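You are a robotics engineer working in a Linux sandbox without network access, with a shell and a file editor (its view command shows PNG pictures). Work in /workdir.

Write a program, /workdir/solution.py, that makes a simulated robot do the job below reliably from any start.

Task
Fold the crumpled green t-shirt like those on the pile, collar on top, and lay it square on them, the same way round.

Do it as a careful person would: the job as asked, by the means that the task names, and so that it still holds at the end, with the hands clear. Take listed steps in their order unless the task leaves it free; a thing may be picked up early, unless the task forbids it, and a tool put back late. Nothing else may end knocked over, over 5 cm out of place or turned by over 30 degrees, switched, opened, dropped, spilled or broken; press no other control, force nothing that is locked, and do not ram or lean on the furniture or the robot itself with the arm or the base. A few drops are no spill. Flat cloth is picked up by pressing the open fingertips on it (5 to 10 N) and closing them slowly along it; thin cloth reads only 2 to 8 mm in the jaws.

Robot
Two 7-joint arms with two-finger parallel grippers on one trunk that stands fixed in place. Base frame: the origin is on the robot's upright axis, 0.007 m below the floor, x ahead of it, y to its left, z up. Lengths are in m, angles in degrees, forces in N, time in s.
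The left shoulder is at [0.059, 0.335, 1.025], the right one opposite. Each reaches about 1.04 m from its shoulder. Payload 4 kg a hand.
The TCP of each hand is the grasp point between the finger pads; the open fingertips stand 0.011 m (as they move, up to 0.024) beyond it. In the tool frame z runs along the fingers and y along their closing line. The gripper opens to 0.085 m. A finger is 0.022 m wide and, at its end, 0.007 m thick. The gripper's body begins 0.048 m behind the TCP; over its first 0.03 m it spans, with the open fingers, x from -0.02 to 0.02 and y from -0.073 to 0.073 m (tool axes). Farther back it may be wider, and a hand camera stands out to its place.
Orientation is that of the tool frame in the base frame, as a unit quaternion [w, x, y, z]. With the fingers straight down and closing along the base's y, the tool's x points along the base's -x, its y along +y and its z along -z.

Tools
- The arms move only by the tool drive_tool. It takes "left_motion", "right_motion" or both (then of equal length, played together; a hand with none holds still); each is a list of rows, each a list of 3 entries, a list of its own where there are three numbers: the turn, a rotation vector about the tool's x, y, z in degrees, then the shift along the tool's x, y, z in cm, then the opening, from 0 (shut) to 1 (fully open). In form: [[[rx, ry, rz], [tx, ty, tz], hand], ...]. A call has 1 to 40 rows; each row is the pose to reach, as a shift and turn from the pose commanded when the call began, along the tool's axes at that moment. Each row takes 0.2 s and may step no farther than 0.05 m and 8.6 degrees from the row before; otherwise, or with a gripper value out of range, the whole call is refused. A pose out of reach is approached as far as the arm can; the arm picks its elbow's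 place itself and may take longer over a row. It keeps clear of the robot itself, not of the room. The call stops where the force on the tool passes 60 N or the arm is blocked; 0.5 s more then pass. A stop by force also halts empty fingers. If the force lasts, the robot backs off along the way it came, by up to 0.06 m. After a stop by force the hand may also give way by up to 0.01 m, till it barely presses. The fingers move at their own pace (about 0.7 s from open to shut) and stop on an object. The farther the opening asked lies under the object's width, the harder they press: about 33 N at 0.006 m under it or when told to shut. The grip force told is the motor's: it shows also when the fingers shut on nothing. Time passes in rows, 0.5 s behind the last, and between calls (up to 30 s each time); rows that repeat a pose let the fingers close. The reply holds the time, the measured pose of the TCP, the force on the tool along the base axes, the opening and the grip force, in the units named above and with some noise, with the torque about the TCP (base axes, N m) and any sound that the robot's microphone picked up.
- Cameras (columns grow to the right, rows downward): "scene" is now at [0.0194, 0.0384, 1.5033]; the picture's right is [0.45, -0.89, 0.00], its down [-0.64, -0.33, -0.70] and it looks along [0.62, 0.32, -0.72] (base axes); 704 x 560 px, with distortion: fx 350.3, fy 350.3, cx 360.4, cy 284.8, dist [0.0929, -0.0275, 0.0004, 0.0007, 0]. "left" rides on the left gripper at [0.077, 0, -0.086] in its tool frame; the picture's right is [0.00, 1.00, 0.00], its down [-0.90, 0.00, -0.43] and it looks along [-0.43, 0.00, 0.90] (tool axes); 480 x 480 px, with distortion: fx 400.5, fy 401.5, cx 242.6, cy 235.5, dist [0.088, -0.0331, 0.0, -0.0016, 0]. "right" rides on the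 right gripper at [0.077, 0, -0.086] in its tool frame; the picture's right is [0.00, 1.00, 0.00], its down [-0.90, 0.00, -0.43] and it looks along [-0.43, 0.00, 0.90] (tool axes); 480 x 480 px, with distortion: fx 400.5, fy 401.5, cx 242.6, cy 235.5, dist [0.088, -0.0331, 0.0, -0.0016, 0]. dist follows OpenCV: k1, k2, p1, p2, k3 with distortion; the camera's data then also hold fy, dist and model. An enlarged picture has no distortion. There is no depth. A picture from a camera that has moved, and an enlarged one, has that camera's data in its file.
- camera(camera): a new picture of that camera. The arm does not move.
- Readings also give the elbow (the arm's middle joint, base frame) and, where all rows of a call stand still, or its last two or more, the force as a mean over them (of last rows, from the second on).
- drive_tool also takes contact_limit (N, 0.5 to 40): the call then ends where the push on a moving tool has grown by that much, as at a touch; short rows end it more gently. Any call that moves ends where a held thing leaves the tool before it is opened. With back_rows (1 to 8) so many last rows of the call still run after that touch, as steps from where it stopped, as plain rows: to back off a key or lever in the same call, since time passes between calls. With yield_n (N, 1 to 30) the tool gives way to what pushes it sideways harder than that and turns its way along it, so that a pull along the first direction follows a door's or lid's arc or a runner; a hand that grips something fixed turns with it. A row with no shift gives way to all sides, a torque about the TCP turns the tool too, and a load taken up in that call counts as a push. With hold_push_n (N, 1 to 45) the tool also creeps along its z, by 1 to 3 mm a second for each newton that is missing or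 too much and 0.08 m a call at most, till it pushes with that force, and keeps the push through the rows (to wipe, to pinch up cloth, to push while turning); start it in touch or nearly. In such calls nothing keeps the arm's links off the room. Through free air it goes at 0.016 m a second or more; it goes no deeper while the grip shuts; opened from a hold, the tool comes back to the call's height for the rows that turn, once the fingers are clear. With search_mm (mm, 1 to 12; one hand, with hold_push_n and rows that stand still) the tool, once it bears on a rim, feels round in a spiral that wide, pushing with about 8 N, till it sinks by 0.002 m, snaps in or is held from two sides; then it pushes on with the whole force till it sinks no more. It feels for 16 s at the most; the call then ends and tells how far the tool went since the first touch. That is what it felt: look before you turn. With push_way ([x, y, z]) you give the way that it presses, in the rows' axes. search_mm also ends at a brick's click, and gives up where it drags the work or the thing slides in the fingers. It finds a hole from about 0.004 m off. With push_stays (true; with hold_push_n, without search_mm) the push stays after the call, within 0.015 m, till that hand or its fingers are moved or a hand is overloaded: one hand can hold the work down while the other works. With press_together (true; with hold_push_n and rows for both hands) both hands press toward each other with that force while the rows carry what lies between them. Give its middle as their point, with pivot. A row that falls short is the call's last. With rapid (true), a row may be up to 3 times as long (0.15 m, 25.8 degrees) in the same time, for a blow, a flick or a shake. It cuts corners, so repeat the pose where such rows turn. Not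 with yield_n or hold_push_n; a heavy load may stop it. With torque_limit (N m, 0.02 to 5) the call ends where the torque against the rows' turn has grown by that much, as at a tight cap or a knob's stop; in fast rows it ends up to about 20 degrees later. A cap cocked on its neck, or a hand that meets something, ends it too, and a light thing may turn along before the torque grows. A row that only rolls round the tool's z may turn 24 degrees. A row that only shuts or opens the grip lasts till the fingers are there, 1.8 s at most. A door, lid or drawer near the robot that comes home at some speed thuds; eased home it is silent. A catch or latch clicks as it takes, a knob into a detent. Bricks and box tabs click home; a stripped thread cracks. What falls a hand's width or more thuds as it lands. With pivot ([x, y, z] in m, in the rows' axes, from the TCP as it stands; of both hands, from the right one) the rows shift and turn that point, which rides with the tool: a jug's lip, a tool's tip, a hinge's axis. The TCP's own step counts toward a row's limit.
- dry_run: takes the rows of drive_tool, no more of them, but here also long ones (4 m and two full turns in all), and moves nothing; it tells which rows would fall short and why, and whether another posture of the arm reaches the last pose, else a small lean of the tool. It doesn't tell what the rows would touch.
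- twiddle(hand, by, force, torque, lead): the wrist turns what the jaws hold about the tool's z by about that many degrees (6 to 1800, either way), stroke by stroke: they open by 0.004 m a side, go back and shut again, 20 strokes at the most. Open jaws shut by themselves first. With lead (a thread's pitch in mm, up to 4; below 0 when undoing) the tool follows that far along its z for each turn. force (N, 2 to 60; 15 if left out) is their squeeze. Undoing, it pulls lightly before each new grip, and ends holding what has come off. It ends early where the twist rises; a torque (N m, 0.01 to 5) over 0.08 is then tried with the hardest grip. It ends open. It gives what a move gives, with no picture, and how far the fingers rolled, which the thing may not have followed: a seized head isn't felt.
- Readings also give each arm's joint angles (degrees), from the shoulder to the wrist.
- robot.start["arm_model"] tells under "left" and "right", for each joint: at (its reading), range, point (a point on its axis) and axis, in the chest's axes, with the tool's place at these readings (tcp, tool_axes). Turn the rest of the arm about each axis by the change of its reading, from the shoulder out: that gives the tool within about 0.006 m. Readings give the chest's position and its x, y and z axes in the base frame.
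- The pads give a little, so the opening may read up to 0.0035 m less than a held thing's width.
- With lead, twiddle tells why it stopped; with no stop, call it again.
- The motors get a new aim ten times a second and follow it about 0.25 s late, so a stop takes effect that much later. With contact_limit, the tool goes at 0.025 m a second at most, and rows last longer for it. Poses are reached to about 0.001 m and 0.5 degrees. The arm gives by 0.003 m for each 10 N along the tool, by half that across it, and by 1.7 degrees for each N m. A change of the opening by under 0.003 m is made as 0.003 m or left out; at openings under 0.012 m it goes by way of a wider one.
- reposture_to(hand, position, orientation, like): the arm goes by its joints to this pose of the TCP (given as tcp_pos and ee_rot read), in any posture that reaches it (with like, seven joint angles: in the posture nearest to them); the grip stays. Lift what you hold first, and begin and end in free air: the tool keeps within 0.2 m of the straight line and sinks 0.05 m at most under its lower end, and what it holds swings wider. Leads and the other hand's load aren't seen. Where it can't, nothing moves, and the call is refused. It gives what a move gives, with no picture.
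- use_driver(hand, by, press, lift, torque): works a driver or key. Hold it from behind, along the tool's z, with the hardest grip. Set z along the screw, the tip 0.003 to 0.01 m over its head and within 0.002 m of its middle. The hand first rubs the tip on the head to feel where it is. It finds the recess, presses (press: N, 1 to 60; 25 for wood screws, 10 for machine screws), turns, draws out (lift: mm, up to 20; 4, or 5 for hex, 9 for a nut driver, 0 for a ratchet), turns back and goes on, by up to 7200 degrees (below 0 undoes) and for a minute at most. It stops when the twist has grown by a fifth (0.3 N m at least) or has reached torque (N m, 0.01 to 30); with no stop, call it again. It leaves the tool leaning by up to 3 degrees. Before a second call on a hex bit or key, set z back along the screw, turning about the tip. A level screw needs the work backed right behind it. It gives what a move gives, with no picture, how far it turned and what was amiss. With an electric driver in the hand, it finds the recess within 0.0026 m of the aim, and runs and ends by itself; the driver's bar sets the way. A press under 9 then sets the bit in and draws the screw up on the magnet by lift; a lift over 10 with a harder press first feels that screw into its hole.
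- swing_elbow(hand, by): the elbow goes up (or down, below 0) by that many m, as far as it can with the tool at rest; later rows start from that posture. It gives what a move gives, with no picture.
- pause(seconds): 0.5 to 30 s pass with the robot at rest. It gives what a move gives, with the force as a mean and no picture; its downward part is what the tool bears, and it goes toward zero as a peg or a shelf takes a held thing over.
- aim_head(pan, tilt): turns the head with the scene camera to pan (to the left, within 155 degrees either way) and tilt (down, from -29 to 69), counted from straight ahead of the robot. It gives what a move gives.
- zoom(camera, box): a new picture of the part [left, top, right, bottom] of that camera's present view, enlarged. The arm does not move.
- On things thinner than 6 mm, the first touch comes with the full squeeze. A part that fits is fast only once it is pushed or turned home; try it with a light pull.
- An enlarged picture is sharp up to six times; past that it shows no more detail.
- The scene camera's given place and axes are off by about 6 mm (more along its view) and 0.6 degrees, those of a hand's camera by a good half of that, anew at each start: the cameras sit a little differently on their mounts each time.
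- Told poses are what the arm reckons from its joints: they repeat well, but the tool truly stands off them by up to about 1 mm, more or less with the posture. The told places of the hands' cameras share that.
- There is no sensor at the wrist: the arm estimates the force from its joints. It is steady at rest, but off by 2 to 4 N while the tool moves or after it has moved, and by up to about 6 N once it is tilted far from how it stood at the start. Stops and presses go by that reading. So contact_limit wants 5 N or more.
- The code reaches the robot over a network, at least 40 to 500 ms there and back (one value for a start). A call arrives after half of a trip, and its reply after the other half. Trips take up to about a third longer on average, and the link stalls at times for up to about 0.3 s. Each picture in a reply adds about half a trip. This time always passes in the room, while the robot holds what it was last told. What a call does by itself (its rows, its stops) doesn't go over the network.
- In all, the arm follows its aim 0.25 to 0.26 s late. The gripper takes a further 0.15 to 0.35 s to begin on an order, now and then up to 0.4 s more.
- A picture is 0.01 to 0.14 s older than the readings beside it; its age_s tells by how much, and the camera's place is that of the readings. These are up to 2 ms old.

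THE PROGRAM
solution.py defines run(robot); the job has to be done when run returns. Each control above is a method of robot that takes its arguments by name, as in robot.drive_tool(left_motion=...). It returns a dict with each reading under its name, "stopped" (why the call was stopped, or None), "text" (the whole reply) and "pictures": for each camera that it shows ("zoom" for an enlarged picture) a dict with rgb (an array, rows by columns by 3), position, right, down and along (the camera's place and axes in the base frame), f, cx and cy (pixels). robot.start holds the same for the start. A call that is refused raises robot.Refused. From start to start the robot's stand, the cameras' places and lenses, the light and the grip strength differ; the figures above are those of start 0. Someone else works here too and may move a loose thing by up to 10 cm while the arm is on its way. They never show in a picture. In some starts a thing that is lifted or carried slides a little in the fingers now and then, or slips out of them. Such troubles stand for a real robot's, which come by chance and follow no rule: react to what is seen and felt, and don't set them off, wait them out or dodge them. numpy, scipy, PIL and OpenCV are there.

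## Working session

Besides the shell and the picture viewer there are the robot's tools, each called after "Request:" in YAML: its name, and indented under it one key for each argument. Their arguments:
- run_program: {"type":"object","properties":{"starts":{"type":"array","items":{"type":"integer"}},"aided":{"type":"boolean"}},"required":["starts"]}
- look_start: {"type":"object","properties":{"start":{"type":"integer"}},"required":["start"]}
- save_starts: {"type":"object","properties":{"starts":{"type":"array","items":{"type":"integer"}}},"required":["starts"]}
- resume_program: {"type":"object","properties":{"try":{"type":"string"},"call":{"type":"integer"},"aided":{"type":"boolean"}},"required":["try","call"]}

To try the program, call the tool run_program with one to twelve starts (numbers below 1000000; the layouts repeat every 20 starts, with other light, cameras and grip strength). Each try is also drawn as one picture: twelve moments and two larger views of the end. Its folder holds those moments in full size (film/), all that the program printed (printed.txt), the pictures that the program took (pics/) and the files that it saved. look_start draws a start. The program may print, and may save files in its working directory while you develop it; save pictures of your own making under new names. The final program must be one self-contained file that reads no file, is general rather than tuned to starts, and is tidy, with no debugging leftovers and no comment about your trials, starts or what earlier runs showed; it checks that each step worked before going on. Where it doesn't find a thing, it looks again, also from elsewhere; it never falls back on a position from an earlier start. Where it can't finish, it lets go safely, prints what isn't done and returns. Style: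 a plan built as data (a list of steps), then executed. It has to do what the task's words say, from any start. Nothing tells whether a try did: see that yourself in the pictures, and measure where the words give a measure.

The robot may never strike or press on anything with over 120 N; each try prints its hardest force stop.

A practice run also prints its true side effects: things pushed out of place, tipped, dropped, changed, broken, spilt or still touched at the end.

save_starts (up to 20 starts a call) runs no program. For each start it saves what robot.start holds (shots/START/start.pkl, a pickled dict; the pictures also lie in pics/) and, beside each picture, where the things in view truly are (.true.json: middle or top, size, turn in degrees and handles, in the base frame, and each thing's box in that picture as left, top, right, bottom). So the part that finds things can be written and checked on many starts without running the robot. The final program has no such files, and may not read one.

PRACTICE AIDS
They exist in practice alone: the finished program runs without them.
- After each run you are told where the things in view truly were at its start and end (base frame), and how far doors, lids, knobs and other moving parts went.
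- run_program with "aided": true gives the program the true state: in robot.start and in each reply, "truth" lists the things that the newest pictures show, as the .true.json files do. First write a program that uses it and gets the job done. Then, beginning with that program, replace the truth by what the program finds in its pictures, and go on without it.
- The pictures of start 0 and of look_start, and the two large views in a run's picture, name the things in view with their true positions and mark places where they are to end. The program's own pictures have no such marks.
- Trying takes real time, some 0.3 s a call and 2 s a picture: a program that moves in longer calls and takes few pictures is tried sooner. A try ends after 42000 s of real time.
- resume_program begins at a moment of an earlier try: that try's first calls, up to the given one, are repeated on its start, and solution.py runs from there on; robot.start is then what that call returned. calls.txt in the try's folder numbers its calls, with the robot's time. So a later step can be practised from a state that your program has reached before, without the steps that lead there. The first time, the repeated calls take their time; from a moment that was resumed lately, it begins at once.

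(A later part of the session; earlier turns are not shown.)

```bash
cd /workdir/dev; cat p5_bench.py dbg.py v1.py
```

```text
# ---------------------------------------------------------------- the workplace and basic skills

USUAL_TABLE_HEIGHT = 0.75
PINCH_PUSH, SLIDE_PUSH = 6.5, 16.0
HANGING = 0.54  # held this high by any point, the shirt is clear of the table


def tip_shortening(gap):
    """How much less far open fingers reach than shut ones."""
    return 0.0572 * (1 - np.sqrt(1 - (max(gap / 2 - 0.005, 0) / 0.0572) ** 2))


def corner_drop(pose):
    """How far the lowest corner of leaning fingers lies under the middle of their end."""
    return 0.011 * np.sin(np.radians(norm(pose.lean)))


def upright_pose(hand, xy, z, gap):
    return Pose(at(xy, z), float(azimuth(hand, xy)), np.zeros(2), gap)


def easy_pose(hand, xy, z, gap=PINCH_GAP):
    return within_reach(hand, upright_pose(hand, xy, z, gap))


def nearer_hand(*places):
    return min(HANDS, key=lambda hand: max(norm(place - ARM_AXIS[hand]) for place in places))


class Bench:
    """The table with the pile on it, and what the hands can do there."""

    def __init__(self, robot):
        self.arms = Arms(robot)
        self.fix = np.zeros(6)
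        self.z = USUAL_TABLE_HEIGHT
        self.wide = self.table = self.pile = self.pile_top = None

    def planner(self, keep_off=None):
        return Planner(self.table, self.z, keep_off or self.pile)

    # -- looking

    def zoom(self, points, margin=6):
        uv = View(self.wide, self.fix).pixels(points)
        size = np.array(self.wide["rgb"].shape[1::-1])
        box = np.r_[np.clip(uv.min(0) - margin, 0, size - 40), np.clip(uv.max(0) + margin, 40, size)]
        return self.arms.call("zoom", camera="scene", box=[int(v) for v in box])["pictures"]["zoom"]

    def pile_shadow(self, view):
        """The part of the table that the pile hides."""
        rim = self.pile._replace(half=self.pile.half + 0.02).corners()
        return hull(np.vstack([rim, view.relevel(rim, self.pile_top, self.z)]))

    def search(self, area):
        """The largest piece of green cloth in an area, apart from the pile; None if there is none."""
        view, grid = View(self.zoom(at(area.corners(), self.z)), self.fix), Grid(area, 0.0015)
        image = view.from_above(grid, self.z + CLOTH)
        found = patches(green_mask(image) & ~grid.filled(self.pile_shadow(view)), 0.012 / grid.cell ** 2)
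        DUMP("look", (view.picture, self.fix, tuple(area), self.z, dict(TRUTH), tuple(self.pile)))  # dbg
        return Sight(view, grid, image, found[0], grid.outline(found[0]), self.z) if found else None

    def search_table(self):
        return self.search(self.table._replace(half=self.table.half + 0.03))

    def look(self, around):
        """The shirt, seen closely where it is expected and else on the whole table."""
        spots = self.table.local(around)
        low, high = spots.min(0) - 0.06, spots.max(0) + 0.06
        sight = self.search(Rect(self.table.world((low + high) / 2), self.table.angle, (high - low) / 2))
        if sight is None or sight.mask[2:-2, 2:-2].sum() < sight.mask.sum():
            sight = self.search_table()
        if sight is None:
            raise Setback("the shirt is not to be seen on the table")
        return sight

    def look_down(self, target):
        """A view from a hand's camera, as nearly above a point as an arm gets."""
        for lean, hand in product(range(15, 66, 5), HANDS):
            way = toward(azimuth(hand, target))
            pose = Pose(target - 0.42 * finger_axis((lean - 15) * way), float(bearing(way)), lean * way, FULL_GAP)
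            pose = shifted(pose, -tool_turn(pose).apply(CAMERA_FROM_TIP))
            if strain(hand, pose.tip, pose.lean) == 0:
                break
        self.go({hand: pose})
        self.arms.move({hand: pose, "rows": 2})
        view = View(self.arms.call("camera", camera=hand)["pictures"][hand])
        self.park()
        return view

    def find_pile(self, near, load=0.0):
        """Looks where the pile lies; `load` is how much higher it has grown."""
        top = self.pile_top + load
        for reach in (0.26, 0.5):
            grid = Grid(Rect(near, self.table.angle, np.full(2, reach)), 0.0015)
            view = View(self.zoom(at(near + reach * toward(np.arange(0.0, 360, 30)), top)), self.fix)
            image = view.from_above(grid, top)
            found = patches(green_mask(image), 0.02 / grid.cell ** 2)
            if not found:
                continue
            mask = min(found, key=lambda patch: norm(grid.points()[patch].mean(0) - near))
            seen = fit_stack(view, grid, mask, self.z, top, self.pile and self.pile.angle)
            half = (self.pile or seen).half
            lettering = find_lettering(grid, image, mask)
            LOG("pile", seen, lettering, TRUTH.get("pile"))  # dbg
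            if np.abs(seen.half - half).max() < 0.02 + 2 * load:
                centre = view.relevel(lettering.frame.centre, top, top - 0.004) if shows_whole(lettering) else seen.centre
                self.pile = Rect(centre if norm(centre - seen.centre) < 0.025 else seen.centre, seen.angle, half)
                return
        raise Setback("the pile cannot be made out")

    # -- getting to know the place

    def green_things(self):
        """The outlines of the two largest green things in view, the squarer one last."""
        self.wide = self.arms.call("camera", camera="scene")["pictures"]["scene"]
        grid = Grid(Rect(np.array([0.7, 0.0]), 0.0, np.array([0.6, 1.1])), 0.004)
        image = View(self.wide).from_above(grid, self.z + 0.02)
        masks = patches(ndimage.binary_fill_holes(green_mask(image)), 0.015 / grid.cell ** 2)[:2]
        loops = [grid.outline(mask) for mask in masks]
        return sorted(loops, key=lambda loop: signed_area(loop) / np.prod(bounding_rect(loop).half))

    def survey(self):
        """Finds heap, pile and table, feels their heights and trues the camera on the fingertips."""
        for hand in HANDS:
            self.arms.straighten(hand)
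        for pan in (None, 0, 35, -35):
            if pan is not None:
                self.arms.call("aim_head", pan=pan, tilt=45)
            things = self.green_things()
            if len(things) == 2:
                break
        else:
            raise GiveUp("the crumpled shirt and the pile were not both found")
        heap, pile = (loop.mean(0) for loop in things)
        self.table = find_table(View(self.wide), self.z, heap)
        spots = Grid(self.table, 0.02).points().reshape(-1, 2)
        spots = spots[(self.table.depth(spots) > 0.07) & (cKDTree(np.vstack(things)).query(spots)[0] > 0.09)]
        poses = {}
        for hand in HANDS:
            wish = heap + (0.1 + 0.25 * SIDE[hand] * np.sign((heap - pile)[1])) * unit(heap - pile)
            cost = lean_needed(hand, spots, self.z) + 60 * norm(spots - wish) + 30 * norm(spots)
            poses[hand] = easy_pose(hand, spots[np.argmin(cost)], self.z + 0.04, gap=0.0)
        self.arms.move({hand: shifted(pose, 0.12 * UP) for hand, pose in poses.items()}, poses, speed=FREE, swing=True)
        heights = np.array([self.feel_height(hand) for hand in HANDS])
        self.z = float(heights[heights < heights.min() + 0.004].mean())
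        self.true_camera()
        self.table = find_table(View(self.wide, self.fix), self.z, heap)
        self.park()
        self.pile, self.pile_top = None, self.z + 0.04
        self.find_pile(pile)
        pile, hand = self.pile.centre, nearer_hand(self.pile.centre)
        self.go({hand: easy_pose(hand, pile + 0.03 * unit(ARM_AXIS[hand] - pile), self.z + 0.09, gap=0.0)})
        self.pile, self.pile_top = None, self.feel_height(hand)
        self.park()
        if self.pile_top < self.z + 0.01:
            raise Setback("the fingers missed the pile")
        self.find_pile(pile)

    def feel_height(self, hand):
        arms = self.arms
        if not arms.move({hand: shifted(arms.pose[hand], -0.16 * UP)}, speed=0.025, contact_limit=6):
            raise GiveUp("no surface was felt under the fingers")
        touch = arms.pose[hand]
        arms.move({hand: shifted(touch, 0.02 * UP)}, {"rows": 2})
        return touch.tip[2] - corner_drop(touch)

    def true_camera(self):
        """Corrects the scene camera's told mount by where it sees the shut fingers just over the table."""
        arms = self.arms
        for needed in (2, 2, 1, 1):
            sightings = []
            for hand in HANDS:
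                pose = arms.measured(hand, 0.0)
                picture = self.zoom(pose.tip[None], 45)
                pixel = find_fingertip(View(picture), pose.tip, tool_turn(pose))
                if pixel is not None:
                    sightings.append((picture, pose.tip, pixel))
            fix = camera_fix(sightings)
            LOG("sightings", len(sightings), fix)  # dbg
            if fix is not None and len(sightings) >= needed:
                self.fix = fix
                return
            arms.move({hand: shifted(pose, at(0.02 * unit(pose.tip[:2]), 0.005), lean=pose.lean + 8 * unit(pose.tip[:2]))
                       for hand, pose in arms.pose.items()}, {"rows": 2})
        raise GiveUp("the fingertips could not be seen to true the camera")

    # -- moving

    def raised(self, pose):
        return shifted(pose, max(self.z + 0.125 - pose.tip[2], 0.0) * UP)

    def go(self, poses):
        """Takes empty hands to poses, over everything on the table; one after the other where they would meet."""
        def above(own):
            own = {hand: self.raised(own[hand]) for hand in poses}
            return kept_apart(own) if len(own) == 2 else own

        up, over, down = above(self.arms.pose), above(poses), {**poses, "speed": CARRY}
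        ways = [[over]] + [[{hand: over[hand]} for hand in order if hand in over] for order in (HANDS, HANDS[::-1])]
        for way in ways:
            if self.arms.least_clearance(self.arms.rows([up, *way, down], FREE, True)) > 0.008:
                break
        self.arms.move(up, *way, down, speed=FREE, swing=True)

    def park(self, *hands):
        away = {hand: park_pose(hand) for hand in hands or HANDS}
        away = {hand: pose for hand, pose in away.items() if norm(pose.tip - self.arms.pose[hand].tip) > 0.03}
        if away:
            self.go(away)

    # -- handling cloth

    def pinch(self, poses, inside, thickness=0.003):
        """Presses the open fingertips on the cloth and shuts them along it; after a miss, nearer to `inside`."""
        arms = self.arms
        for attempt in range(3):
            level = {hand: shifted(pose, corner_drop(pose) * UP + tip_shortening(pose.gap) * finger_axis(pose.lean))
                     for hand, pose in poses.items()}
            hover = {hand: shifted(pose, (0.015 + 2 * thickness) * UP) for hand, pose in level.items()}
            if attempt:
                arms.move({hand: arms.pose[hand]._replace(gap=pose.gap) for hand, pose in poses.items()}, hover,
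                          speed=GENTLE)
            else:
                self.go(hover)
            arms.locate(*poses)
            touch = {hand: shifted(pose, (thickness - 0.001) * UP) for hand, pose in level.items()}
            arms.move(touch, speed=0.04)
            arms.move({**touch, "rows": 2}, {hand: pose._replace(gap=0.0) for hand, pose in touch.items()},
                      hold_push_n=PINCH_PUSH)
            arms.locate(*poses)
            if max(arms.width(hand) for hand in poses) > 0.02:
                arms.move({hand: arms.pose[hand]._replace(gap=0.0) for hand in poses})
            poses = {hand: shifted(pose, at(0.01 * unit(inside - pose.tip[:2]), 0.0))
                     for hand, pose in poses.items() if arms.width(hand) < 0.0016}
            if not poses:
                return
        raise Setback("the fingers shut on nothing")

    def let_go(self, *hands, away=np.zeros(2)):
        opened = {hand: shifted(self.arms.pose[hand], 0.001 * UP, gap=0.025) for hand in hands}
        self.arms.move({**opened, "rows": 3},
                       {**{hand: shifted(pose, at(0.3 * away, 0.002)) for hand, pose in opened.items()}, "rows": 2},
                       {hand: shifted(pose, at(away, 0.03)) for hand, pose in opened.items()}, speed=GENTLE)

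    def carry(self, sight, plan, thickness=0.003):
        """Pinches the shirt with both hands, lays it down as planned and takes the hands away."""
        self.pinch({hand: pose for hand, pose in plan.grip.poses.items() if pose.gap > 0}, sight.outline.mean(0), thickness)
        self.arms.move(*plan.legs[:7])
        AIR(self)  # dbg
        self.arms.move(*plan.legs[7:])
        onward = turned(np.subtract(*plan.lay.way[[-1, -2], 1, :2]), plan.frame.angle)
        self.let_go(*HANDS, away=0.035 * unit(onward))
        self.park()

    def trail(self, hand, start, end, shakes=0):
        """Lifts what one hand holds till it hangs free, shakes it and lays it down from `start` toward `end`."""
        def leg(xy, height, speed=CARRY):
            return {hand: upright_pose(hand, xy, self.z + height, 0.0), "speed": speed}

        now = self.arms.pose[hand]
        lift = [{hand: shifted(now, 0.04 * UP), "speed": GENTLE}]
        if self.pile.depth(now.tip) > -0.1:
            lift.append(leg(now.tip, HANGING + 0.03))
        shake = [leg(start, HANGING + 0.08, 0.65), leg(start, HANGING - 0.05, 0.65)] * shakes
        self.arms.move(*lift, leg(start, HANGING, 0.33), *shake[:-1], leg(start, HANGING - 0.02, 0.5), {"rows": 2},
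                       leg(end, 0.03))

    def set_aside(self, hand):
        """Lays what one hand holds on the freest part of the table and lets go."""
        lane = self.planner().lane(0.3)
        self.trail(hand, lane[OTHER[hand]], lane[hand])
        self.let_go(hand)
        self.park()

    def free_hands(self):
        """Puts down whatever the hands still hold and takes them away."""
        arms = self.arms
        holding = [hand for hand in HANDS if arms.pose[hand].gap == 0 and 0.0008 < arms.width(hand) < 0.02]
        for hand in HANDS:
            arms.pose[hand] = arms.measured(hand, 0.0 if hand in holding else max(arms.width(hand), 0.025))
        high = [hand for hand in holding if arms.pose[hand].tip[2] > self.z + 0.07][-1:]
        rest = [hand for hand in HANDS if hand not in high]
        self.let_go(*rest)
        self.park(*rest)
        for hand in high:
            self.set_aside(hand)

    # -- shifting the pile

    def slide_pile(self, goal):
        """Draws the pile toward a place with the shut fingers pressed on its top."""
        arms, shift = self.arms, goal - self.pile.centre
        spot = self.pile.centre + (self.pile.half[1] - 0.028) * unit(shift)
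        hand = nearer_hand(spot, spot + shift)
        start, end = (easy_pose(hand, xy, self.pile_top, gap=0.0) for xy in (spot, spot + shift))
        start, end = (shifted(pose, (corner_drop(pose) + 0.002) * UP, heading=start.heading) for pose in (start, end))
        self.go({hand: shifted(start, 0.02 * UP)})
        arms.locate(hand)
        arms.move({hand: start}, speed=0.04)
        arms.move({hand: start, "rows": 5}, {hand: end}, speed=max(0.06, norm(shift) / 6.5), hold_push_n=SLIDE_PUSH,
                  push_way=tool_turn(start).inv().apply(-UP).tolist())
        arms.locate(hand)
        arms.move({hand: shifted(arms.pose[hand], 0.03 * UP, gap=0.025)}, speed=GENTLE)
        self.park()
        self.find_pile(goal)

    def push_pile(self, goal, load):
        """Pushes the pile toward a place and turn with both fingertips low against its side."""
        shift = goal.centre - self.pile.centre
        quarter = round(float(wrap(bearing(shift) - goal.angle)) / 90)
        normal = toward(goal.angle + 90 * quarter)
        way = turned(normal, np.clip(wrap(bearing(shift) - bearing(normal)), -15, 15))
        contact = self.pile.centre - (self.pile.half[quarter % 2] + 0.005) / (way @ normal) * way
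        travel = at(np.linspace(-0.035, shift @ normal / (way @ normal), 50)[:, None] * way, 0.0)
        options = []
        for hand, lean, cant, back in product(HANDS, (30, 42, 54), range(-40, 41, 10), (0, 180)):
            slope = abs(np.sin(np.radians(cant)))
            gap = min(FULL_GAP, 0.02 / max(slope, 0.01))
            turn = (Rotation.from_rotvec(cant * at(normal, 0.0), degrees=True)
                    * tool_turn(Pose(None, bearing(normal) + back, lean * normal, gap)))
            pose = pose_of(at(contact, self.z + 0.015 + gap / 2 * slope) + tip_shortening(gap) * turn.apply(UP), turn, gap)
            if self.planner().can_take(hand, shifted(pose, travel[0])):
                last = travel[strain(hand, pose.tip + travel, pose.lean) < 0.002][-1]
                options.append((abs(cant) + 0.3 * lean + 2000 * norm(travel[-1] - last), hand, pose, last))
        if not options:
            raise GiveUp("no hand reaches behind the pile")
        _, hand, pose, last = min(options, key=lambda option: option[0])
        LOG("push", _, hand, pose, "short", norm(travel[-1] - last))  # dbg
        self.go({hand: shifted(pose, travel[0] + 0.02 * UP)})
        self.arms.move(*({hand: shifted(pose, by)} for by in (travel[0], last, last + travel[0])), speed=0.07)
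        self.park()
        self.find_pile(self.pile.centre + last[:2], load)



# ---- development logging
import time as _time, json as _json, pickle as _pickle, traceback as _tb
np.set_printoptions(precision=3, suppress=True, linewidth=220, **({'legacy': '1.25'} if np.__version__ >= '2' else {}))
_logf = open("log.txt", "w")
def LOG(*a):
    print(*a, file=_logf, flush=True)
_call = Arms.call
_N = [0]; TRUTH = {}
def _logged(self, control, **k):
    t = _time.time(); c = self.state["clock"]
    r = _call(self, control, **k); _N[0] += 1
    hs = [h for h in HANDS if h + "_motion" in k or k.get("hand") == h]
    n = len(k[hs[0] + "_motion"]) if control == "drive_tool" else 0
    opt = {a: b for a, b in k.items() if not a.endswith("_motion")} if control == "drive_tool" else ""
    LOG("#%d t=%.0f %s rows %d real %.0f sim %.1f %s %s" % (_N[0], self.state["clock"], control, n, _time.time() - t, self.state["clock"] - c, opt or "", (r.get("stopped") or "")[:70]))
    for h in hs:
        m = self.measured(h, 0)
        LOG("     ", h[0], m.tip, "hd %.0f ln %.0f" % (m.heading, norm(m.lean)), "w %.4f" % r[h + "_width"], "F", r[h + "_wrist_force"], "g", r[h + "_gripper_force"], "j", [round(j) for j in r[h + "_joint angles"]])
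    for line in r.get("text", "").split("\n"):
        if line and not line.startswith(("clock", "left", "right", "chest", "head", "stopped", "pictures", "taken")) and "of its own" not in line: LOG("      >", line[:200])
    piles = [(x["centre"], x["yaw"] + 90) for x in r.get("truth") or [] if x["name"].startswith("folded")]
    if piles: TRUTH["pile"] = piles
    for x in r.get("truth") or []:
        if x["name"] == "green t-shirt" and control in ("zoom", "camera"):
            TRUTH["shirt"] = x; LOG("      truth", x["own_corners"], x["neck"], x["lies_open"], x["top_z"], {a: b for a, b in x.items() if a not in ("own_corners", "neck", "lies_open", "top_z", "name", "box", "centre", "corners")} or "")
    return r
Arms.call = _logged
def SAVE(name, im):
    cv2.imwrite("d%03d_%s.jpg" % (_N[0], name), np.ascontiguousarray(im[..., ::-1]), [cv2.IMWRITE_JPEG_QUALITY, 92])
def DUMP(name, obj):
    _pickle.dump(obj, open("k%03d_%s.pkl" % (_N[0], name), "wb"))

_move = Arms.move
def _moved(self, *legs, **k):
    r = _move(self, *legs, **k)
    e = {h[0]: np.round(1000 * (self.measured(h, 0).tip - self.pose[h].tip)) for h in HANDS}
    if max(norm(v) for v in e.values()) > 3: LOG("      err mm", e)
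    return r
Arms.move = _moved
import os as _os, re as _re
START = int((_re.findall(r"start(\d+)", _os.getcwd()) or [0])[-1])


def SHOW(name, s, frame=None, spots=(), text=""):
    g = Grid(Rect((s.outline.min(0) + s.outline.max(0)) / 2, s.grid.rect.angle, np.array([.28, .3])), 0.001); im = s.view.from_above(g, s.z + 0.004)
    if frame is not None:
        for p in resample(frame.world(PATTERN), 0.012): cv2.circle(im, tuple(int(v) for v in g.pixels(p)), 1, (255, 255, 255), -1)
    for p in spots: cv2.circle(im, tuple(int(v) for v in g.pixels(p)), 4, (255, 0, 0), -1)
    cv2.putText(im, text, (5, im.shape[0] - 10), 0, 1, (255, 255, 0), 2)
    SAVE(name, im)
def AIR(b):
    SAVE("air", View(b.zoom(np.array([b.arms.pose[h].tip + d * UP for h in HANDS for d in (0.06, b.z - 0.03 - b.arms.pose[h].tip[2])]), 40)).rgb)
def OWN(frame):
    return "own " + str(frame.local(np.array(TRUTH["shirt"]["own_corners"] + [TRUTH["shirt"]["neck"]])).round(3).tolist()) if "shirt" in TRUTH else ""
def FINAL(job, view, grid, image):
    b = job.bench; im = image.copy()
    for p in resample(b.pile.corners(), 0.01): cv2.circle(im, tuple(int(v) for v in grid.pixels(p)), 1, (255, 255, 255), -1)
    SAVE("final", im); DUMP("final", (view.picture, tuple(b.pile), b.pile_top, dict(TRUTH)))
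    SAVE("side", View(b.zoom(at(b.pile._replace(half=b.pile.half + .04).corners(), b.pile_top))).rgb)
    LOG("final", OWN(b.pile), TRUTH["shirt"]["top_z"] - b.pile_top if "shirt" in TRUTH else "")
def LASTFOLD(c, cost):
    grip, legs, pile, lay = c; sw = swing_to(grip, pile.world(lay.way[0, :, :2]))
    LOG("last fold cost %.0f grip %.0f swing %.0f tilt %d side %d" % (cost, grip.cost, sw, lay.tilt, np.sign(lay.way[-1, 0, 1])), grip.order, "askew", [round(wrap(legs[-1][h].heading - pile.angle)) for h in grip.order], "leans", *[np.round([turned(leg[h].lean, -a) for h in grip.order]).ravel() for leg, a in ((grip.poses, pile.angle - sw), (legs[-3], pile.angle), (legs[-1], pile.angle))])
def CAP(job):
    if job.bench.arms.state["clock"] > LAST_RESTART + 40: raise GiveUp("dev time cap")
_run = run
def run(robot):
    try:
        _run(robot)
    except Exception as e:
        LOG(_tb.format_exc()); print("CRASH", repr(e)[:100])

LAST_RESTART = 300.0
STARTS = [1, 2, 5, 10, 13, 14, 19, 15, 0, 3, 12, 7]
_k = STARTS.index(START) if START in STARTS else START % 12
TUNE = dict(tops=[(0, 0.006, 0.008), (0.006, 0, 0.012)][_k % 4 == 3], hem=-0.04, comp=0.02, lane=[0.04, -0.02][_k % 3 == 2], way=[-40, 40][_k % 2], shift=60)
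TUNE["raise"] = [0.02, 0.0, 0.03][_k // 2 % 3]
LOG(TUNE)
```

```bash
cd /workdir/dev; cat p2_vision.py p2b_shirt.py; cat fake.py L.py D.py mont.py
```

```text
# ---------------------------------------------------------------- pictures

CLOTH = 0.004  # how thick the flat shirt lies


class View:
    """A picture with its camera; `fix` is a small turn and shift that corrects the told mount."""

    def __init__(self, picture, fix=np.zeros(6)):
        self.picture = picture
        self.rgb = np.asarray(picture["rgb"])
        axes = np.array([picture["right"], picture["down"], picture["along"]], float)
        self.axes = Rotation.from_rotvec(fix[:3]).apply(axes)
        self.eye = np.asarray(picture["position"], float) + fix[3:]
        self.focal = np.array([picture["f"], picture.get("fy", picture["f"])], float)
        self.middle = np.array([picture["cx"], picture["cy"]], float)
        self.dist = picture.get("dist")

    def pixels(self, points):
        seen = (np.asarray(points, float) - self.eye) @ self.axes.T
        depth = np.maximum(seen[..., 2], 1e-3)
        x, y = seen[..., 0] / depth, seen[..., 1] / depth
        if self.dist is not None:
            k1, k2, p1, p2, k3 = self.dist
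            r = np.minimum(x * x + y * y, 3.0)
            gain = 1 + r * (k1 + r * (k2 + r * k3))
            a, b = np.clip(x, -2, 2), np.clip(y, -2, 2)
            x = x * gain + 2 * p1 * a * b + p2 * (r + 2 * a * a)
            y = y * gain + 2 * p2 * a * b + p1 * (r + 2 * b * b)
        return np.stack([x, y], -1) * self.focal + self.middle

    def from_above(self, grid, z):
        """The picture as a map of the level plane at height z."""
        uv = np.clip(self.pixels(at(grid.points(), z)), -9, 9999).astype(np.float32)
        return cv2.remap(self.rgb, uv[..., 0], uv[..., 1], cv2.INTER_LINEAR)

    def relevel(self, xy, z_from, z_to):
        """Where points mapped at one height lie if they really are at another."""
        share = (self.eye[2] - np.asarray(z_to)) / (self.eye[2] - np.asarray(z_from))
        return self.eye[:2] + (xy - self.eye[:2]) * np.asarray(share)[..., None]


class Grid:
    """Square cells over a rectangle, with its x upward and its y to the left."""

    def __init__(self, rect, cell):
        self.rect, self.cell = rect, cell
        self.shape = tuple(int(n) for n in 2 * rect.half / cell)

    def world(self, pixels):
        return self.rect.world(self.rect.half - np.asarray(pixels, float)[..., ::-1] * self.cell)

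    def pixels(self, xy):
        return ((self.rect.half - self.rect.local(xy)) / self.cell)[..., ::-1]

    def points(self):
        return self.world(np.stack(np.indices(self.shape)[::-1], -1))

    def filled(self, *loops):
        mask = np.zeros(self.shape, np.uint8)
        for loop in loops:
            cv2.fillPoly(mask, [np.int32(np.round(self.pixels(loop) * 8))], 1, shift=3)
        return mask > 0

    def read(self, image, xy):
        uv = self.pixels(xy)
        return ndimage.map_coordinates(image, [uv[..., 1], uv[..., 0]], order=1, mode="nearest")

    def outline(self, mask, step=0.004):
        """The anticlockwise outline of the largest patch."""
        loops, _ = cv2.findContours(np.uint8(mask), cv2.RETR_EXTERNAL, cv2.CHAIN_APPROX_NONE)
        loop = self.world(max(loops, key=cv2.contourArea)[:, 0])
        loop = ndimage.gaussian_filter1d(loop, 1.2, axis=0, mode="wrap")
        loop = resample(loop if signed_area(loop) > 0 else loop[::-1], step)
        return loop + normals(loop) * self.cell / 2


def disc(radius):
    return cv2.getStructuringElement(cv2.MORPH_ELLIPSE, (2 * int(radius) + 1,) * 2)


def morph(mask, operation, radius):
    return cv2.morphologyEx(np.uint8(mask), operation, disc(radius)) > 0


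def patches(mask, least):
    """The connected parts of a mask with at least that many cells, largest first."""
    count, labels, stats, _ = cv2.connectedComponentsWithStats(np.uint8(mask), connectivity=4)
    order = sorted(range(1, count), key=lambda k: -stats[k, cv2.CC_STAT_AREA])
    return [labels == k for k in order if stats[k, cv2.CC_STAT_AREA] >= least]


def green_mask(rgb):
    r, g, b = np.moveaxis(cv2.GaussianBlur(np.float32(rgb), (0, 0), 0.8), -1, 0)
    mask = (g > 1.1 * r + 1) & (g > 1.03 * b)
    return morph(morph(mask, cv2.MORPH_OPEN, 1), cv2.MORPH_CLOSE, 2)


Lettering = namedtuple("Lettering", "frame area")


def find_lettering(grid, image, cloth):
    """The pale print on green cloth: its area, and a frame with its lines along y and its spread as size."""
    r, g, b = np.moveaxis(np.float32(image) / np.median(image[cloth], 0), -1, 0)
    inner = ndimage.binary_fill_holes(morph(cloth, cv2.MORPH_CLOSE, 0.01 / grid.cell))
    pale = (r > 1.5) & (r > 1.3 * g) & (b > 0.98 * g) & morph(inner, cv2.MORPH_ERODE, 0.004 / grid.cell)
    groups = patches(morph(pale, cv2.MORPH_DILATE, 0.012 / grid.cell), 1)
    spots = grid.points()[max((pale & group for group in groups), key=np.sum, default=pale)]
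    if len(spots) < 20:
        return Lettering(None, 0.0)
    spread, axes = np.linalg.eigh(np.cov(spots.T))
    frame = Rect(spots.mean(0), float(bearing(axes[:, 0])), np.sqrt(np.abs(spread)))
    return Lettering(frame, len(spots) * grid.cell ** 2)


def shows_whole(lettering):
    return lettering.area > 17e-4 and bool(np.all(lettering.frame.half > [0.011, 0.026]))


def find_table(view, z, inside):
    """The rectangle of wood around a point: the one that gathers most of the wood's yellowness."""
    grid = Grid(Rect(inside, 0.0, np.array([1.0, 1.0])), 0.008)
    image = view.from_above(grid, z)
    _, g, b = np.moveaxis(cv2.GaussianBlur(np.float32(image), (0, 0), 0.8), -1, 0) + 8
    yellow, seen = np.log(g / b), image.any(-1)
    cloth = ndimage.binary_fill_holes(green_mask(image))
    near = (norm(grid.points() - inside) < 0.22) & ~cloth
    wood, room = np.median(yellow[near]), np.percentile(yellow[seen], 35)
    score = np.clip((yellow - room) / (wood - room) - 0.5, -0.3, 0.3)
    score = np.float32(np.where(cloth, 0.2, np.where(seen, score, -0.1)))
    size = score.shape[0]

    def best_box(angle):
        turn = cv2.getRotationMatrix2D((size / 2, size / 2), -angle, 1.0)
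        total = cv2.integral(cv2.warpAffine(score, turn, (size, size), borderValue=-0.1))
        mid = size // 2
        top, bottom, left, right = mid - 20, mid + 20, mid - 20, mid + 20
        for _ in range(3):
            across = total[bottom] - total[top]
            left, right = np.argmin(across[:mid]), mid + np.argmax(across[mid:])
            along = total[:, right] - total[:, left]
            top, bottom = np.argmin(along[:mid]), mid + np.argmax(along[mid:])
        high, low = (size / 2 + 0.5 - np.array([[top, left], [bottom, right]])) * grid.cell
        box = Rect(inside + turned((high + low) / 2, angle), angle, (high - low) / 2)
        return along[bottom] - along[top], box

    table = max((best_box(a) for a in np.arange(-25.0, 65.0)), key=lambda found: found[0])[1]
    rim = np.sign(table.local(view.eye)) * (np.abs(table.local(view.eye)) > table.half) * 0.008
    return Rect(table.world(-rim), table.angle, table.half - np.abs(rim))


# The shut fingers as two blocks: half their width and thickness, and how far behind the tip they begin.
FINGER_BLOCKS = ((0.011, 0.0075, 0.001), (0.0065, 0.0135, 0.007))


def find_fingertip(view, tip, turn):
    """The pixel of the shut fingers' end, which is grey against wood or cloth; None if hidden."""
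    colour = cv2.GaussianBlur(np.float32(view.rgb), (0, 0), 1.0)
    chroma, light = np.ptp(colour, axis=-1), colour.mean(-1)
    grey = (chroma < 0.42 * np.percentile(chroma, 70)) & ~green_mask(view.rgb) & (light < 1.3 * np.percentile(light, 70))
    scale = view.focal[0] / ((tip - view.eye) @ view.axes[2])
    half, play = int(0.04 * scale), int(0.04 * scale)
    expected = view.pixels(tip)

    def fingers(length):
        shape = np.zeros((2 * half + 1,) * 2, np.uint8)
        for wide, thick, begin in FINGER_BLOCKS:
            box = [[x, y, -back] for x in (-wide, wide) for y in (-thick, thick) for back in (begin, length)]
            hull = cv2.convexHull(np.int32(8 * (view.pixels(tip + turn.apply(box)) - expected + half)))
            cv2.fillConvexPoly(shape, hull, 1, shift=3)
        return shape > 0

    inside = fingers(0.022)
    around = morph(fingers(0.012), cv2.MORPH_DILATE, 0.005 * scale) & ~fingers(0.06)
    pattern = np.float32(inside / inside.sum() - around / around.sum())
    window = cv2.getRectSubPix(np.float32(grey), (2 * (half + play) + 1,) * 2, tuple(expected))
    _, match, _, place = cv2.minMaxLoc(cv2.matchTemplate(window, pattern, cv2.TM_CCORR))
    return expected + np.array(place) - play if match > 0.6 else None


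def camera_fix(sightings):
    """The mount correction that puts fingertips at the pixels where they were seen; None if none is likely."""
    spread = np.array([0.01, 0.01, 0.01, 0.006, 0.006, 0.006])

    def misfit(x):
        errors = [(View(picture, x * spread).pixels(tip) - pixel) / picture["f"] / 0.0012
                  for picture, tip, pixel in sightings]
        return np.concatenate(errors + [x])

    fit = optimize.least_squares(misfit, np.zeros(6))
    return fit.x * spread if sightings and norm(fit.fun) < 5 else None


def fit_stack(view, grid, mask, z_foot, z_top, angle=None):
    """The rectangle of a stack from its silhouette, mapped at z_top; x runs nearest to `angle`, else to the collar."""
    loop = grid.outline(mask, 0.003)
    facing = np.sum(normals(loop, 4) * unit(view.eye[:2] - loop), -1) > 0
    edge = np.where(facing[:, None], view.relevel(loop, z_top, z_foot + 0.011), view.relevel(loop, z_top, z_top - 0.016))
    first = bounding_rect(edge)
    x = optimize.least_squares(lambda x: Rect(x[:2], 100 * x[2], x[3:]).depth(edge),
                               np.r_[first.centre, first.angle / 100, first.half], loss="cauchy", f_scale=0.002).x
    core = Rect(x[:2], 100 * x[2], x[3:])
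    low, high = np.percentile(core.local(edge), [0.5, 99.5], axis=0)
    turns = [Rect(core.world((low + high) / 2), wrap(core.angle + 90 * k), (high - low)[::(-1) ** k] / 2)
             for k in range(4)]

    def notch(rect):
        along, across = rect.local(edge).T
        return rect.half[0] - np.mean(along[(along > 0) & (np.abs(across) < 0.025)])

    if angle is not None:
        return min(turns, key=lambda rect: abs(wrap(rect.angle - angle)))
    return max((rect for rect in turns if rect.half[0] >= rect.half[1]), key=notch)


class Sight(namedtuple("Sight", "view grid image mask outline z")):
    """The shirt as seen on the table, whose top is at height z."""

    def lettering(self):
        return find_lettering(self.grid, self.image, self.mask)

    def gaps(self, xy):
        """How far points lie from the outline."""
        return cKDTree(self.outline).query(xy)[0]

    def covers(self, xy):
        return self.grid.read(np.float32(self.grid.filled(self.outline)), xy) > 0.5

    def inward(self, point, depth):
        """A spot that far inside the cloth from a point of its outline."""
        cloth = self.grid.points()[self.mask]
        return point + depth * unit(cloth[norm(cloth - point) < 0.05].mean(0) - point)

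    def bulges(self):
        """How far each point of the outline stands out from those around it."""
        chord = (np.roll(self.outline, 8, 0) + np.roll(self.outline, -8, 0)) / 2
        return np.sum((self.outline - chord) * normals(self.outline, 8), -1)

    def plumb_outline(self, radius):
        """The outline as it would be from straight above, for edges that are rounded with that radius."""
        facing, ray = normals(self.outline, 4), at(self.outline, self.z) - self.view.eye
        slant = np.sum(ray[:, :2] * facing, -1) / -ray[:, 2]
        return self.outline - facing * (radius * (slant + np.hypot(1, slant) - 1) - CLOTH * slant)[:, None]


# ---------------------------------------------------------------- the shirt's shape

# The flat shirt in its own frame: x toward the collar, 0 at the two points of the neck.
NECK, SLEEVE, CUFF, ARMPIT, HEM = np.array([[0.0, 0.054], [-0.123, 0.248], [-0.204, 0.189],
                                            [-0.197, 0.153], [-0.43, 0.157]])
MIRROR = np.array([1.0, -1.0])
HALF_PATTERN = np.array([[-0.021, 0.01], [-0.014, 0.034], NECK, [-0.022, 0.086], SLEEVE, CUFF, ARMPIT, HEM])
PATTERN = np.vstack([HALF_PATTERN, HALF_PATTERN[::-1] * MIRROR])
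CHEST, MIDDLE = np.array([[-0.118, 0.0], [-0.22, 0.0]])

Match = namedtuple("Match", "frame score")


class Pattern:
    """An outline that can be looked for in what is seen, also where only a part of it lies open."""

    def __init__(self, polygon, corners):
        self.loop = resample(polygon, 0.004)
        self.normals = normals(self.loop, 3)
        self.grid = Grid(Rect(np.array([-0.2, 0.0]), 0.0, np.array([0.4, 0.4])), 0.004)
        self.nearest = cKDTree(self.loop).query(self.grid.points())[1]
        self.flanks = (cKDTree(self.loop).query(corners)[1][:, None, None]
                       + np.array([[-1], [1]]) * np.array([3, 5, 7])) % len(self.loop)

    def compare(self, points, facing, slack):
        """For points in the pattern's frame: how far outside they lie, its normal, and their agreement."""
        cell = np.clip(np.int32(self.grid.pixels(points) + 0.5), 0, self.grid.shape[0] - 1)
        index = self.nearest[cell[..., 1], cell[..., 0]]
        away, normal = points - self.loop[index], self.normals[index]
        agree = np.exp(-0.5 * (norm(away) / slack) ** 2 + 8 * (np.sum(facing * normal, -1) - 1))
        return np.sum(away * normal, -1), normal, agree

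    def settle(self, points, facing, centres, angles, weights=1.0):
        """Moves trial frames till the edges that agree with the pattern lie on it."""
        for slack in (0.016, 0.012, 0.009, 0.007):
            own = turned(points - centres[:, None], -angles[:, None])
            outside, normal, agree = self.compare(own, turned(facing, -angles[:, None]), slack)
            agree = agree * weights + 1e-9
            pivot = np.sum(own * agree[..., None], 1) / agree.sum(1)[:, None]
            lever = np.sum(turned(own - pivot[:, None], 90.0) * normal, -1) / 0.1
            slopes = np.concatenate([normal, lever[..., None]], -1)
            weighted = np.swapaxes(slopes * agree[..., None], 1, 2)
            step = np.linalg.solve(weighted @ slopes + 0.3 * np.eye(3), weighted @ outside[..., None])[..., 0]
            turn = np.degrees(step[:, 2] / 0.1)
            centres = centres + turned(pivot + step[:, :2] - turned(pivot, turn), angles)
            angles = angles + turn
        return centres, angles

    def find(self, outline, expected=None):
        """The frame in which most of the outline, and of its corners, is the pattern's; the score is in m."""
        points, facing = outline[::2], normals(outline, 3)[::2]
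        own, own_facing = self.loop[::2], self.normals[::2]
        differences = bearing(facing)[:, None] - bearing(own_facing)
        low, cell, size = points.mean(0) - 0.48, 0.012, 80
        centres, angles = [], np.arange(0.0, 360.0, 4.0)
        for angle in angles:
            i, j = np.nonzero(np.abs(wrap(differences - angle)) < 14)
            cells = np.clip(np.int32((points[i] - turned(own[j], angle) - low) / cell + 0.5), 0, size - 1)
            votes = np.bincount(cells @ [size, 1], minlength=size * size).reshape(size, size)
            votes = cv2.GaussianBlur(np.float32(votes), (3, 3), 0.7)
            peaks = votes * (votes >= cv2.dilate(votes, np.ones((5, 5))))
            centres += [low + cell * np.array(divmod(k, size)) for k in np.argpartition(-peaks.ravel(), 3)[:3]]
        centres, angles = self.settle(points, facing, np.array(centres), np.repeat(angles, 3))
        outside, _, agree = self.compare(turned(points - centres[:, None], -angles[:, None]),
                                         turned(facing, -angles[:, None]), 0.007)
        flanks = centres[:, None, None, None] + turned(self.loop[self.flanks], angles[:, None, None, None])
        gaps, index = cKDTree(outline).query(flanks)
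        alike = np.sum(normals(outline, 3)[index] * turned(self.normals[self.flanks], angles[:, None, None, None]), -1)
        corners = np.exp(-0.5 * (gaps / 0.009) ** 2 + 6 * (alike - 1)).mean(-1).min(-1).sum(-1)
        scores = 0.008 * (agree.sum(1) - np.clip((outside - 0.012) / 0.05, 0, 1).sum(1)) + 0.1 * corners
        if expected is not None:
            astray = norm(centres + turned(MIDDLE, angles) - expected.world(MIDDLE))
            scores = scores + 0.2 * (astray < 0.08) * (np.abs(wrap(angles - expected.angle)) < 20)
        best = np.argmax(scores)
        return Match(Rect(centres[best], wrap(angles[best]), None), scores[best])

    def near(self, outline, frame, spot, reach=0.08):
        """The frame that fits the outline best around one spot of the pattern."""
        weights = np.exp(-0.5 * (norm(frame.local(outline) - spot) / reach) ** 2)
        centres, angles = self.settle(outline, normals(outline, 3), frame.centre[None], np.array([frame.angle]), weights)
        return Rect(centres[0], angles[0], None)


def both_sides(*points):
    return np.array([point * flip for point in points for flip in (1.0, MIRROR)])


SHIRT = Pattern(PATTERN, both_sides(NECK, SLEEVE, CUFF, ARMPIT, HEM))


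"""A kinematic stand-in for catching plain code errors offline: the cloth is painted where it was meant to go."""
import numpy as np, pickle, glob, cv2, json, os, sys, time
from scipy.spatial.transform import Rotation as R
class Fake:
    class Refused(Exception): pass
    def __init__(s, n):
        s.start = pickle.load(open(f'/workdir/shots/{n}/start.pkl', 'rb')); s.st = {k: v for k, v in s.start.items() if k != 'pictures'}; s.st['text'] = ''
        s.truth = json.load(open(f'/workdir/shots/{n}/pics/000_scene.true.json'))['things']; s.z = s.truth[0]['neck'][2] - .003
        s.paint = None
    def rep(s, **k): return {**s.st, **k}
    def reposture_to(s, hand, position, orientation, like=None):
        s.st[hand + '_tcp_pos'] = position; s.st[hand + '_ee_rot'] = orientation; return s.rep()
    def camera(s, camera): return s.rep(pictures=s.start['pictures'])
    def pause(s, seconds): return s.rep()
    def zoom(s, camera, box): return s.rep(pictures={'zoom': s.paint or s.start['pictures']['scene']})
    def drive_tool(s, rapid=False, contact_limit=None, hold_push_n=None, push_way=None, **k):
        json.dumps(k); stop = None
        for h in ('left', 'right'):
            if h + '_motion' not in k: continue
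            w, x, y, z = s.st[h + '_ee_rot']; R0 = R.from_quat([x, y, z, w]); p0 = np.array(s.st[h + '_tcp_pos']); pr, Rr = p0, R0
            assert 1 <= len(k[h + '_motion']) <= 40
            for r, t, g in k[h + '_motion']:
                p = p0 + R0.apply(t) / 100; Q = R0 * R.from_rotvec(r, degrees=True); f = 3 if rapid else 1
                if np.linalg.norm(p - pr) > .05 * f or np.degrees((Rr.inv() * Q).magnitude()) > 8.6 * f or not 0 <= g <= 1: raise s.Refused('row')
                pr, Rr = p, Q
                if contact_limit and p[2] < s.z + .08: stop = 'touch'; break
            x, y, z, w = Q.as_quat(); s.st[h + '_ee_rot'] = [w, x, y, z]; s.st[h + '_tcp_pos'] = p.tolist(); s.st[h + '_width'] = max(g * .085, .008); n = len(k[h + '_motion'])
        s.st['clock'] += .2 * n + .7
        return s.rep(stopped=stop)
def play(n):
    F = int(os.environ.get("FLIP", 0))
    os.makedirs(f'/tmp/fake{F}_start{n}', exist_ok=True); os.chdir(f'/tmp/fake{F}_start{n}'); os.system('rm -f *')
    g = {}; exec(compile(open('/workdir/solution.py').read(), '/workdir/solution.py', 'exec'), g)
    f = Fake(int(n)); B = g['Bench']; g['DUMP'] = lambda *a: None; g['MOST_SETBACKS'] = 0
    if 'TUNE' in g: g['TUNE']['way'] = 0
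    def survey(b):
        for h in g['HANDS']: b.arms.straighten(h)
        b.z = f.z; b.pile_top = f.z + .041
        b.wide = f.start['pictures']['scene']; f.b = b
        heap = np.array(f.truth[0]['centre'][:2]); k = np.array(f.truth[0]['corners']); a = float(g['bearing'](k[0] - k[2])) - 65.8
        T = f.T = g['Rect'](heap, a, None); pc = T.world([-.018, -.373])
        b.table = g['Rect'](T.world([0.0975, 0.024]), a, np.array([.3125, .631])); b.pile = g['Rect'](pc, a + 1.5, np.array([.111, .092]))
        paint(heap + .1 * g['toward'](np.arange(0., 360, 72)))
    def paint(poly, frame=None):
        pic = dict(f.start['pictures']['scene']); k = 3
        pic.update(f=pic['f'] * k, fy=pic['fy'] * k, cx=pic['cx'] * k, cy=pic['cy'] * k); im = np.zeros((560 * k, 704 * k, 3), np.uint8) + np.uint8([180, 130, 80]); v = g['View'](pic)
        fill = lambda p, c, z: cv2.fillPoly(im, [np.int32(8 * v.pixels(g['at'](p, z)))], c, cv2.LINE_AA, shift=3)
        fill(poly, (50, 100, 70), f.z + .004)
        if frame is not None: fill(frame.world(g['Rect'](g['CHEST'], 0., np.array([.022, .052])).corners()), (200, 200, 200), f.z + .01)
        pic['rgb'] = im; f.paint = pic
    trail, carry, plan = B.trail, B.carry, g['Planner'].carry
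    def trail2(b, h, start, end, **k):
        trail(b, h, start, end, **k); paint(end + g['turned'](np.array([[0, 0], [.36, -.07], [.47, 0], [.36, .07]]), g['bearing'](start - end)))
    def plan2(*a):
        t = time.time(); r = plan(*a); g['LOG']('plan time %.2f' % (time.time() - t)); return r
    def carry2(b, s, p, *a):
        carry(b, s, p, *a); fr = p.frame; L = p.legs
        g['LOG']('   at %.0f' % g['wrap'](fr.angle - f.T.angle), 'L', *[f.T.local(L[i]['left'].tip) for i in (0, 7, -1)], 'R', *[f.T.local(L[i]['right'].tip) for i in (0, 7, -1)])
        if p.lay.cover is None: return
        if len(p.lay.cover) == 4 and p.lay.cover[0, 1] == .25:
            ends = [L[-1][h].tip[:2] for h in g['HANDS']][::1 if F % 2 else -1]; tr = g['unit'](L[-3]['left'].tip[:2] - L[-1]['left'].tip[:2])
            for flip in (1, g['MIRROR']):
                P = np.vstack([g['PATTERN'][-5:], g['PATTERN'][:8]]) * flip
                Q = g['turned'](P - (P[0] + P[-1]) / 2, g['bearing'](ends[0] - ends[1]) - g['bearing'](P[0] - P[-1]))
                if Q.mean(0) @ tr > 0:
                    f.n = getattr(f, 'n', 0) + 1; right_way = F < 2 or f.n > 1
                    o = np.mean(ends, 0) - .02 * tr; an = g['bearing'](ends[0] - ends[1]) - g['bearing'](P[0] - P[-1])
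                    away = tr @ g['turned'](L[-1]['left'].tip[:2] - L[-1]['right'].tip[:2], -90.) > 0
                    paint(Q + o, g['Rect'](o - g['turned']((P[0] + P[-1]) / 2, an), an, None) if away == right_way else None)
        elif p.lay.speed == .12:
            H = np.array([[-.02, .01], [0, .054], [-.02, .086], [-.02, .157], [-.066, .157], [-.123, .248], [-.204, .189], [-.197, .153], [-.222, .153]])
            paint(fr.world(np.vstack([H, H[::-1] * [1, -1]])), fr)
        else: paint(fr.world(g['PATTERN']), fr)
    def find_pile(b, near, load=0): b.pile = b.pile._replace(centre=near); g['LOG']('pile at', f.T.local(near))
    B.survey, B.trail, B.carry, B.find_pile, g['Planner'].carry = survey, trail2, carry2, find_pile, plan2
    g['PLAN'][6] = g['PLAN'][6]._replace(action=lambda j: j.bench.look_down(g['at'](j.bench.pile.centre, f.z + .07)))
    g['run'](f); print(n, 'clock %.0f' % f.st['clock'])
if __name__ == '__main__':
    for n in sys.argv[1:]: play(n)
import pickle,glob,sys,re,os
_src=''.join(open('/workdir/dev/'+f).read() for f in sorted(os.listdir('/workdir/dev')) if re.match(r'p\d.*\.py$',f))
exec(compile(_src,'parts','exec'))
np.set_printoptions(precision=3,suppress=True,linewidth=200)
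def save(f,im): cv2.imwrite(f,np.ascontiguousarray(im[...,::-1]) if im.ndim==3 else im)
def tile(ims,cols):
    h=max(i.shape[0] for i in ims); w=max(i.shape[1] for i in ims)
    o=np.zeros((h*((len(ims)+cols-1)//cols),w*cols,3),np.uint8)
    for k,i in enumerate(ims): o[k//cols*h:k//cols*h+i.shape[0],k%cols*w:k%cols*w+i.shape[1]]=i
    return o
from L import *
def sights(pat):
    for f in sorted(glob.glob('/workdir/runs/'+pat+'/k*_look.pkl'), key=lambda f:(f.split('/')[-2],f)):
        d=os.path.dirname(f); B=pickle.load(open(glob.glob(d+'/k*_bench.pkl')[0],'rb'))
        pic,fix,area,z,tr=pickle.load(open(f,'rb'))[:5]
        b=Bench.__new__(Bench); b.z=z; b.pile=Rect(*B['pile']); b.pile_top=B['pile_top']; b.table=Rect(*B['table']); b.fix=fix
        view,grid=View(pic,fix),Grid(Rect(*area),0.0015); image=view.from_above(grid,z+0.004)
        m=patches(green_mask(image)&~grid.filled(b.pile_shadow(view)),0.01/grid.cell**2)[0]
        yield d.split('/')[-1]+':'+f.split('/')[-1][1:4], b, Sight(view,grid,image,m,grid.outline(m)), tr.get('shirt')
import sys,re
from PIL import Image, ImageDraw
out,cols,h=sys.argv[1],int(sys.argv[2]),int(sys.argv[3])
ims=[]
for f in sys.argv[4:]:
    i=Image.open(f).convert('RGB'); i=i.resize((int(i.width*h/i.height),h),Image.LANCZOS)
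    s=re.findall(r'start(\d+)',f)
    ImageDraw.Draw(i).text((3,3),(s[-1]+' ' if s else '')+f.split('/')[-1][:-4],fill=(255,255,0)); ims.append(i)
if cols>100:
    rows=[[]]
    for i in ims:
        if rows[-1] and sum(j.width for j in rows[-1])+i.width>cols: rows.append([])
        rows[-1].append(i)
else: rows=[ims[i:i+cols] for i in range(0,len(ims),cols)]
W=max(sum(i.width for i in r) for r in rows)
o=Image.new('RGB',(W,h*len(rows)))
for k,r in enumerate(rows):
    x=0
    for i in r: o.paste(i,(x,k*h)); x+=i.width
o.save(out); print(o.size)
```

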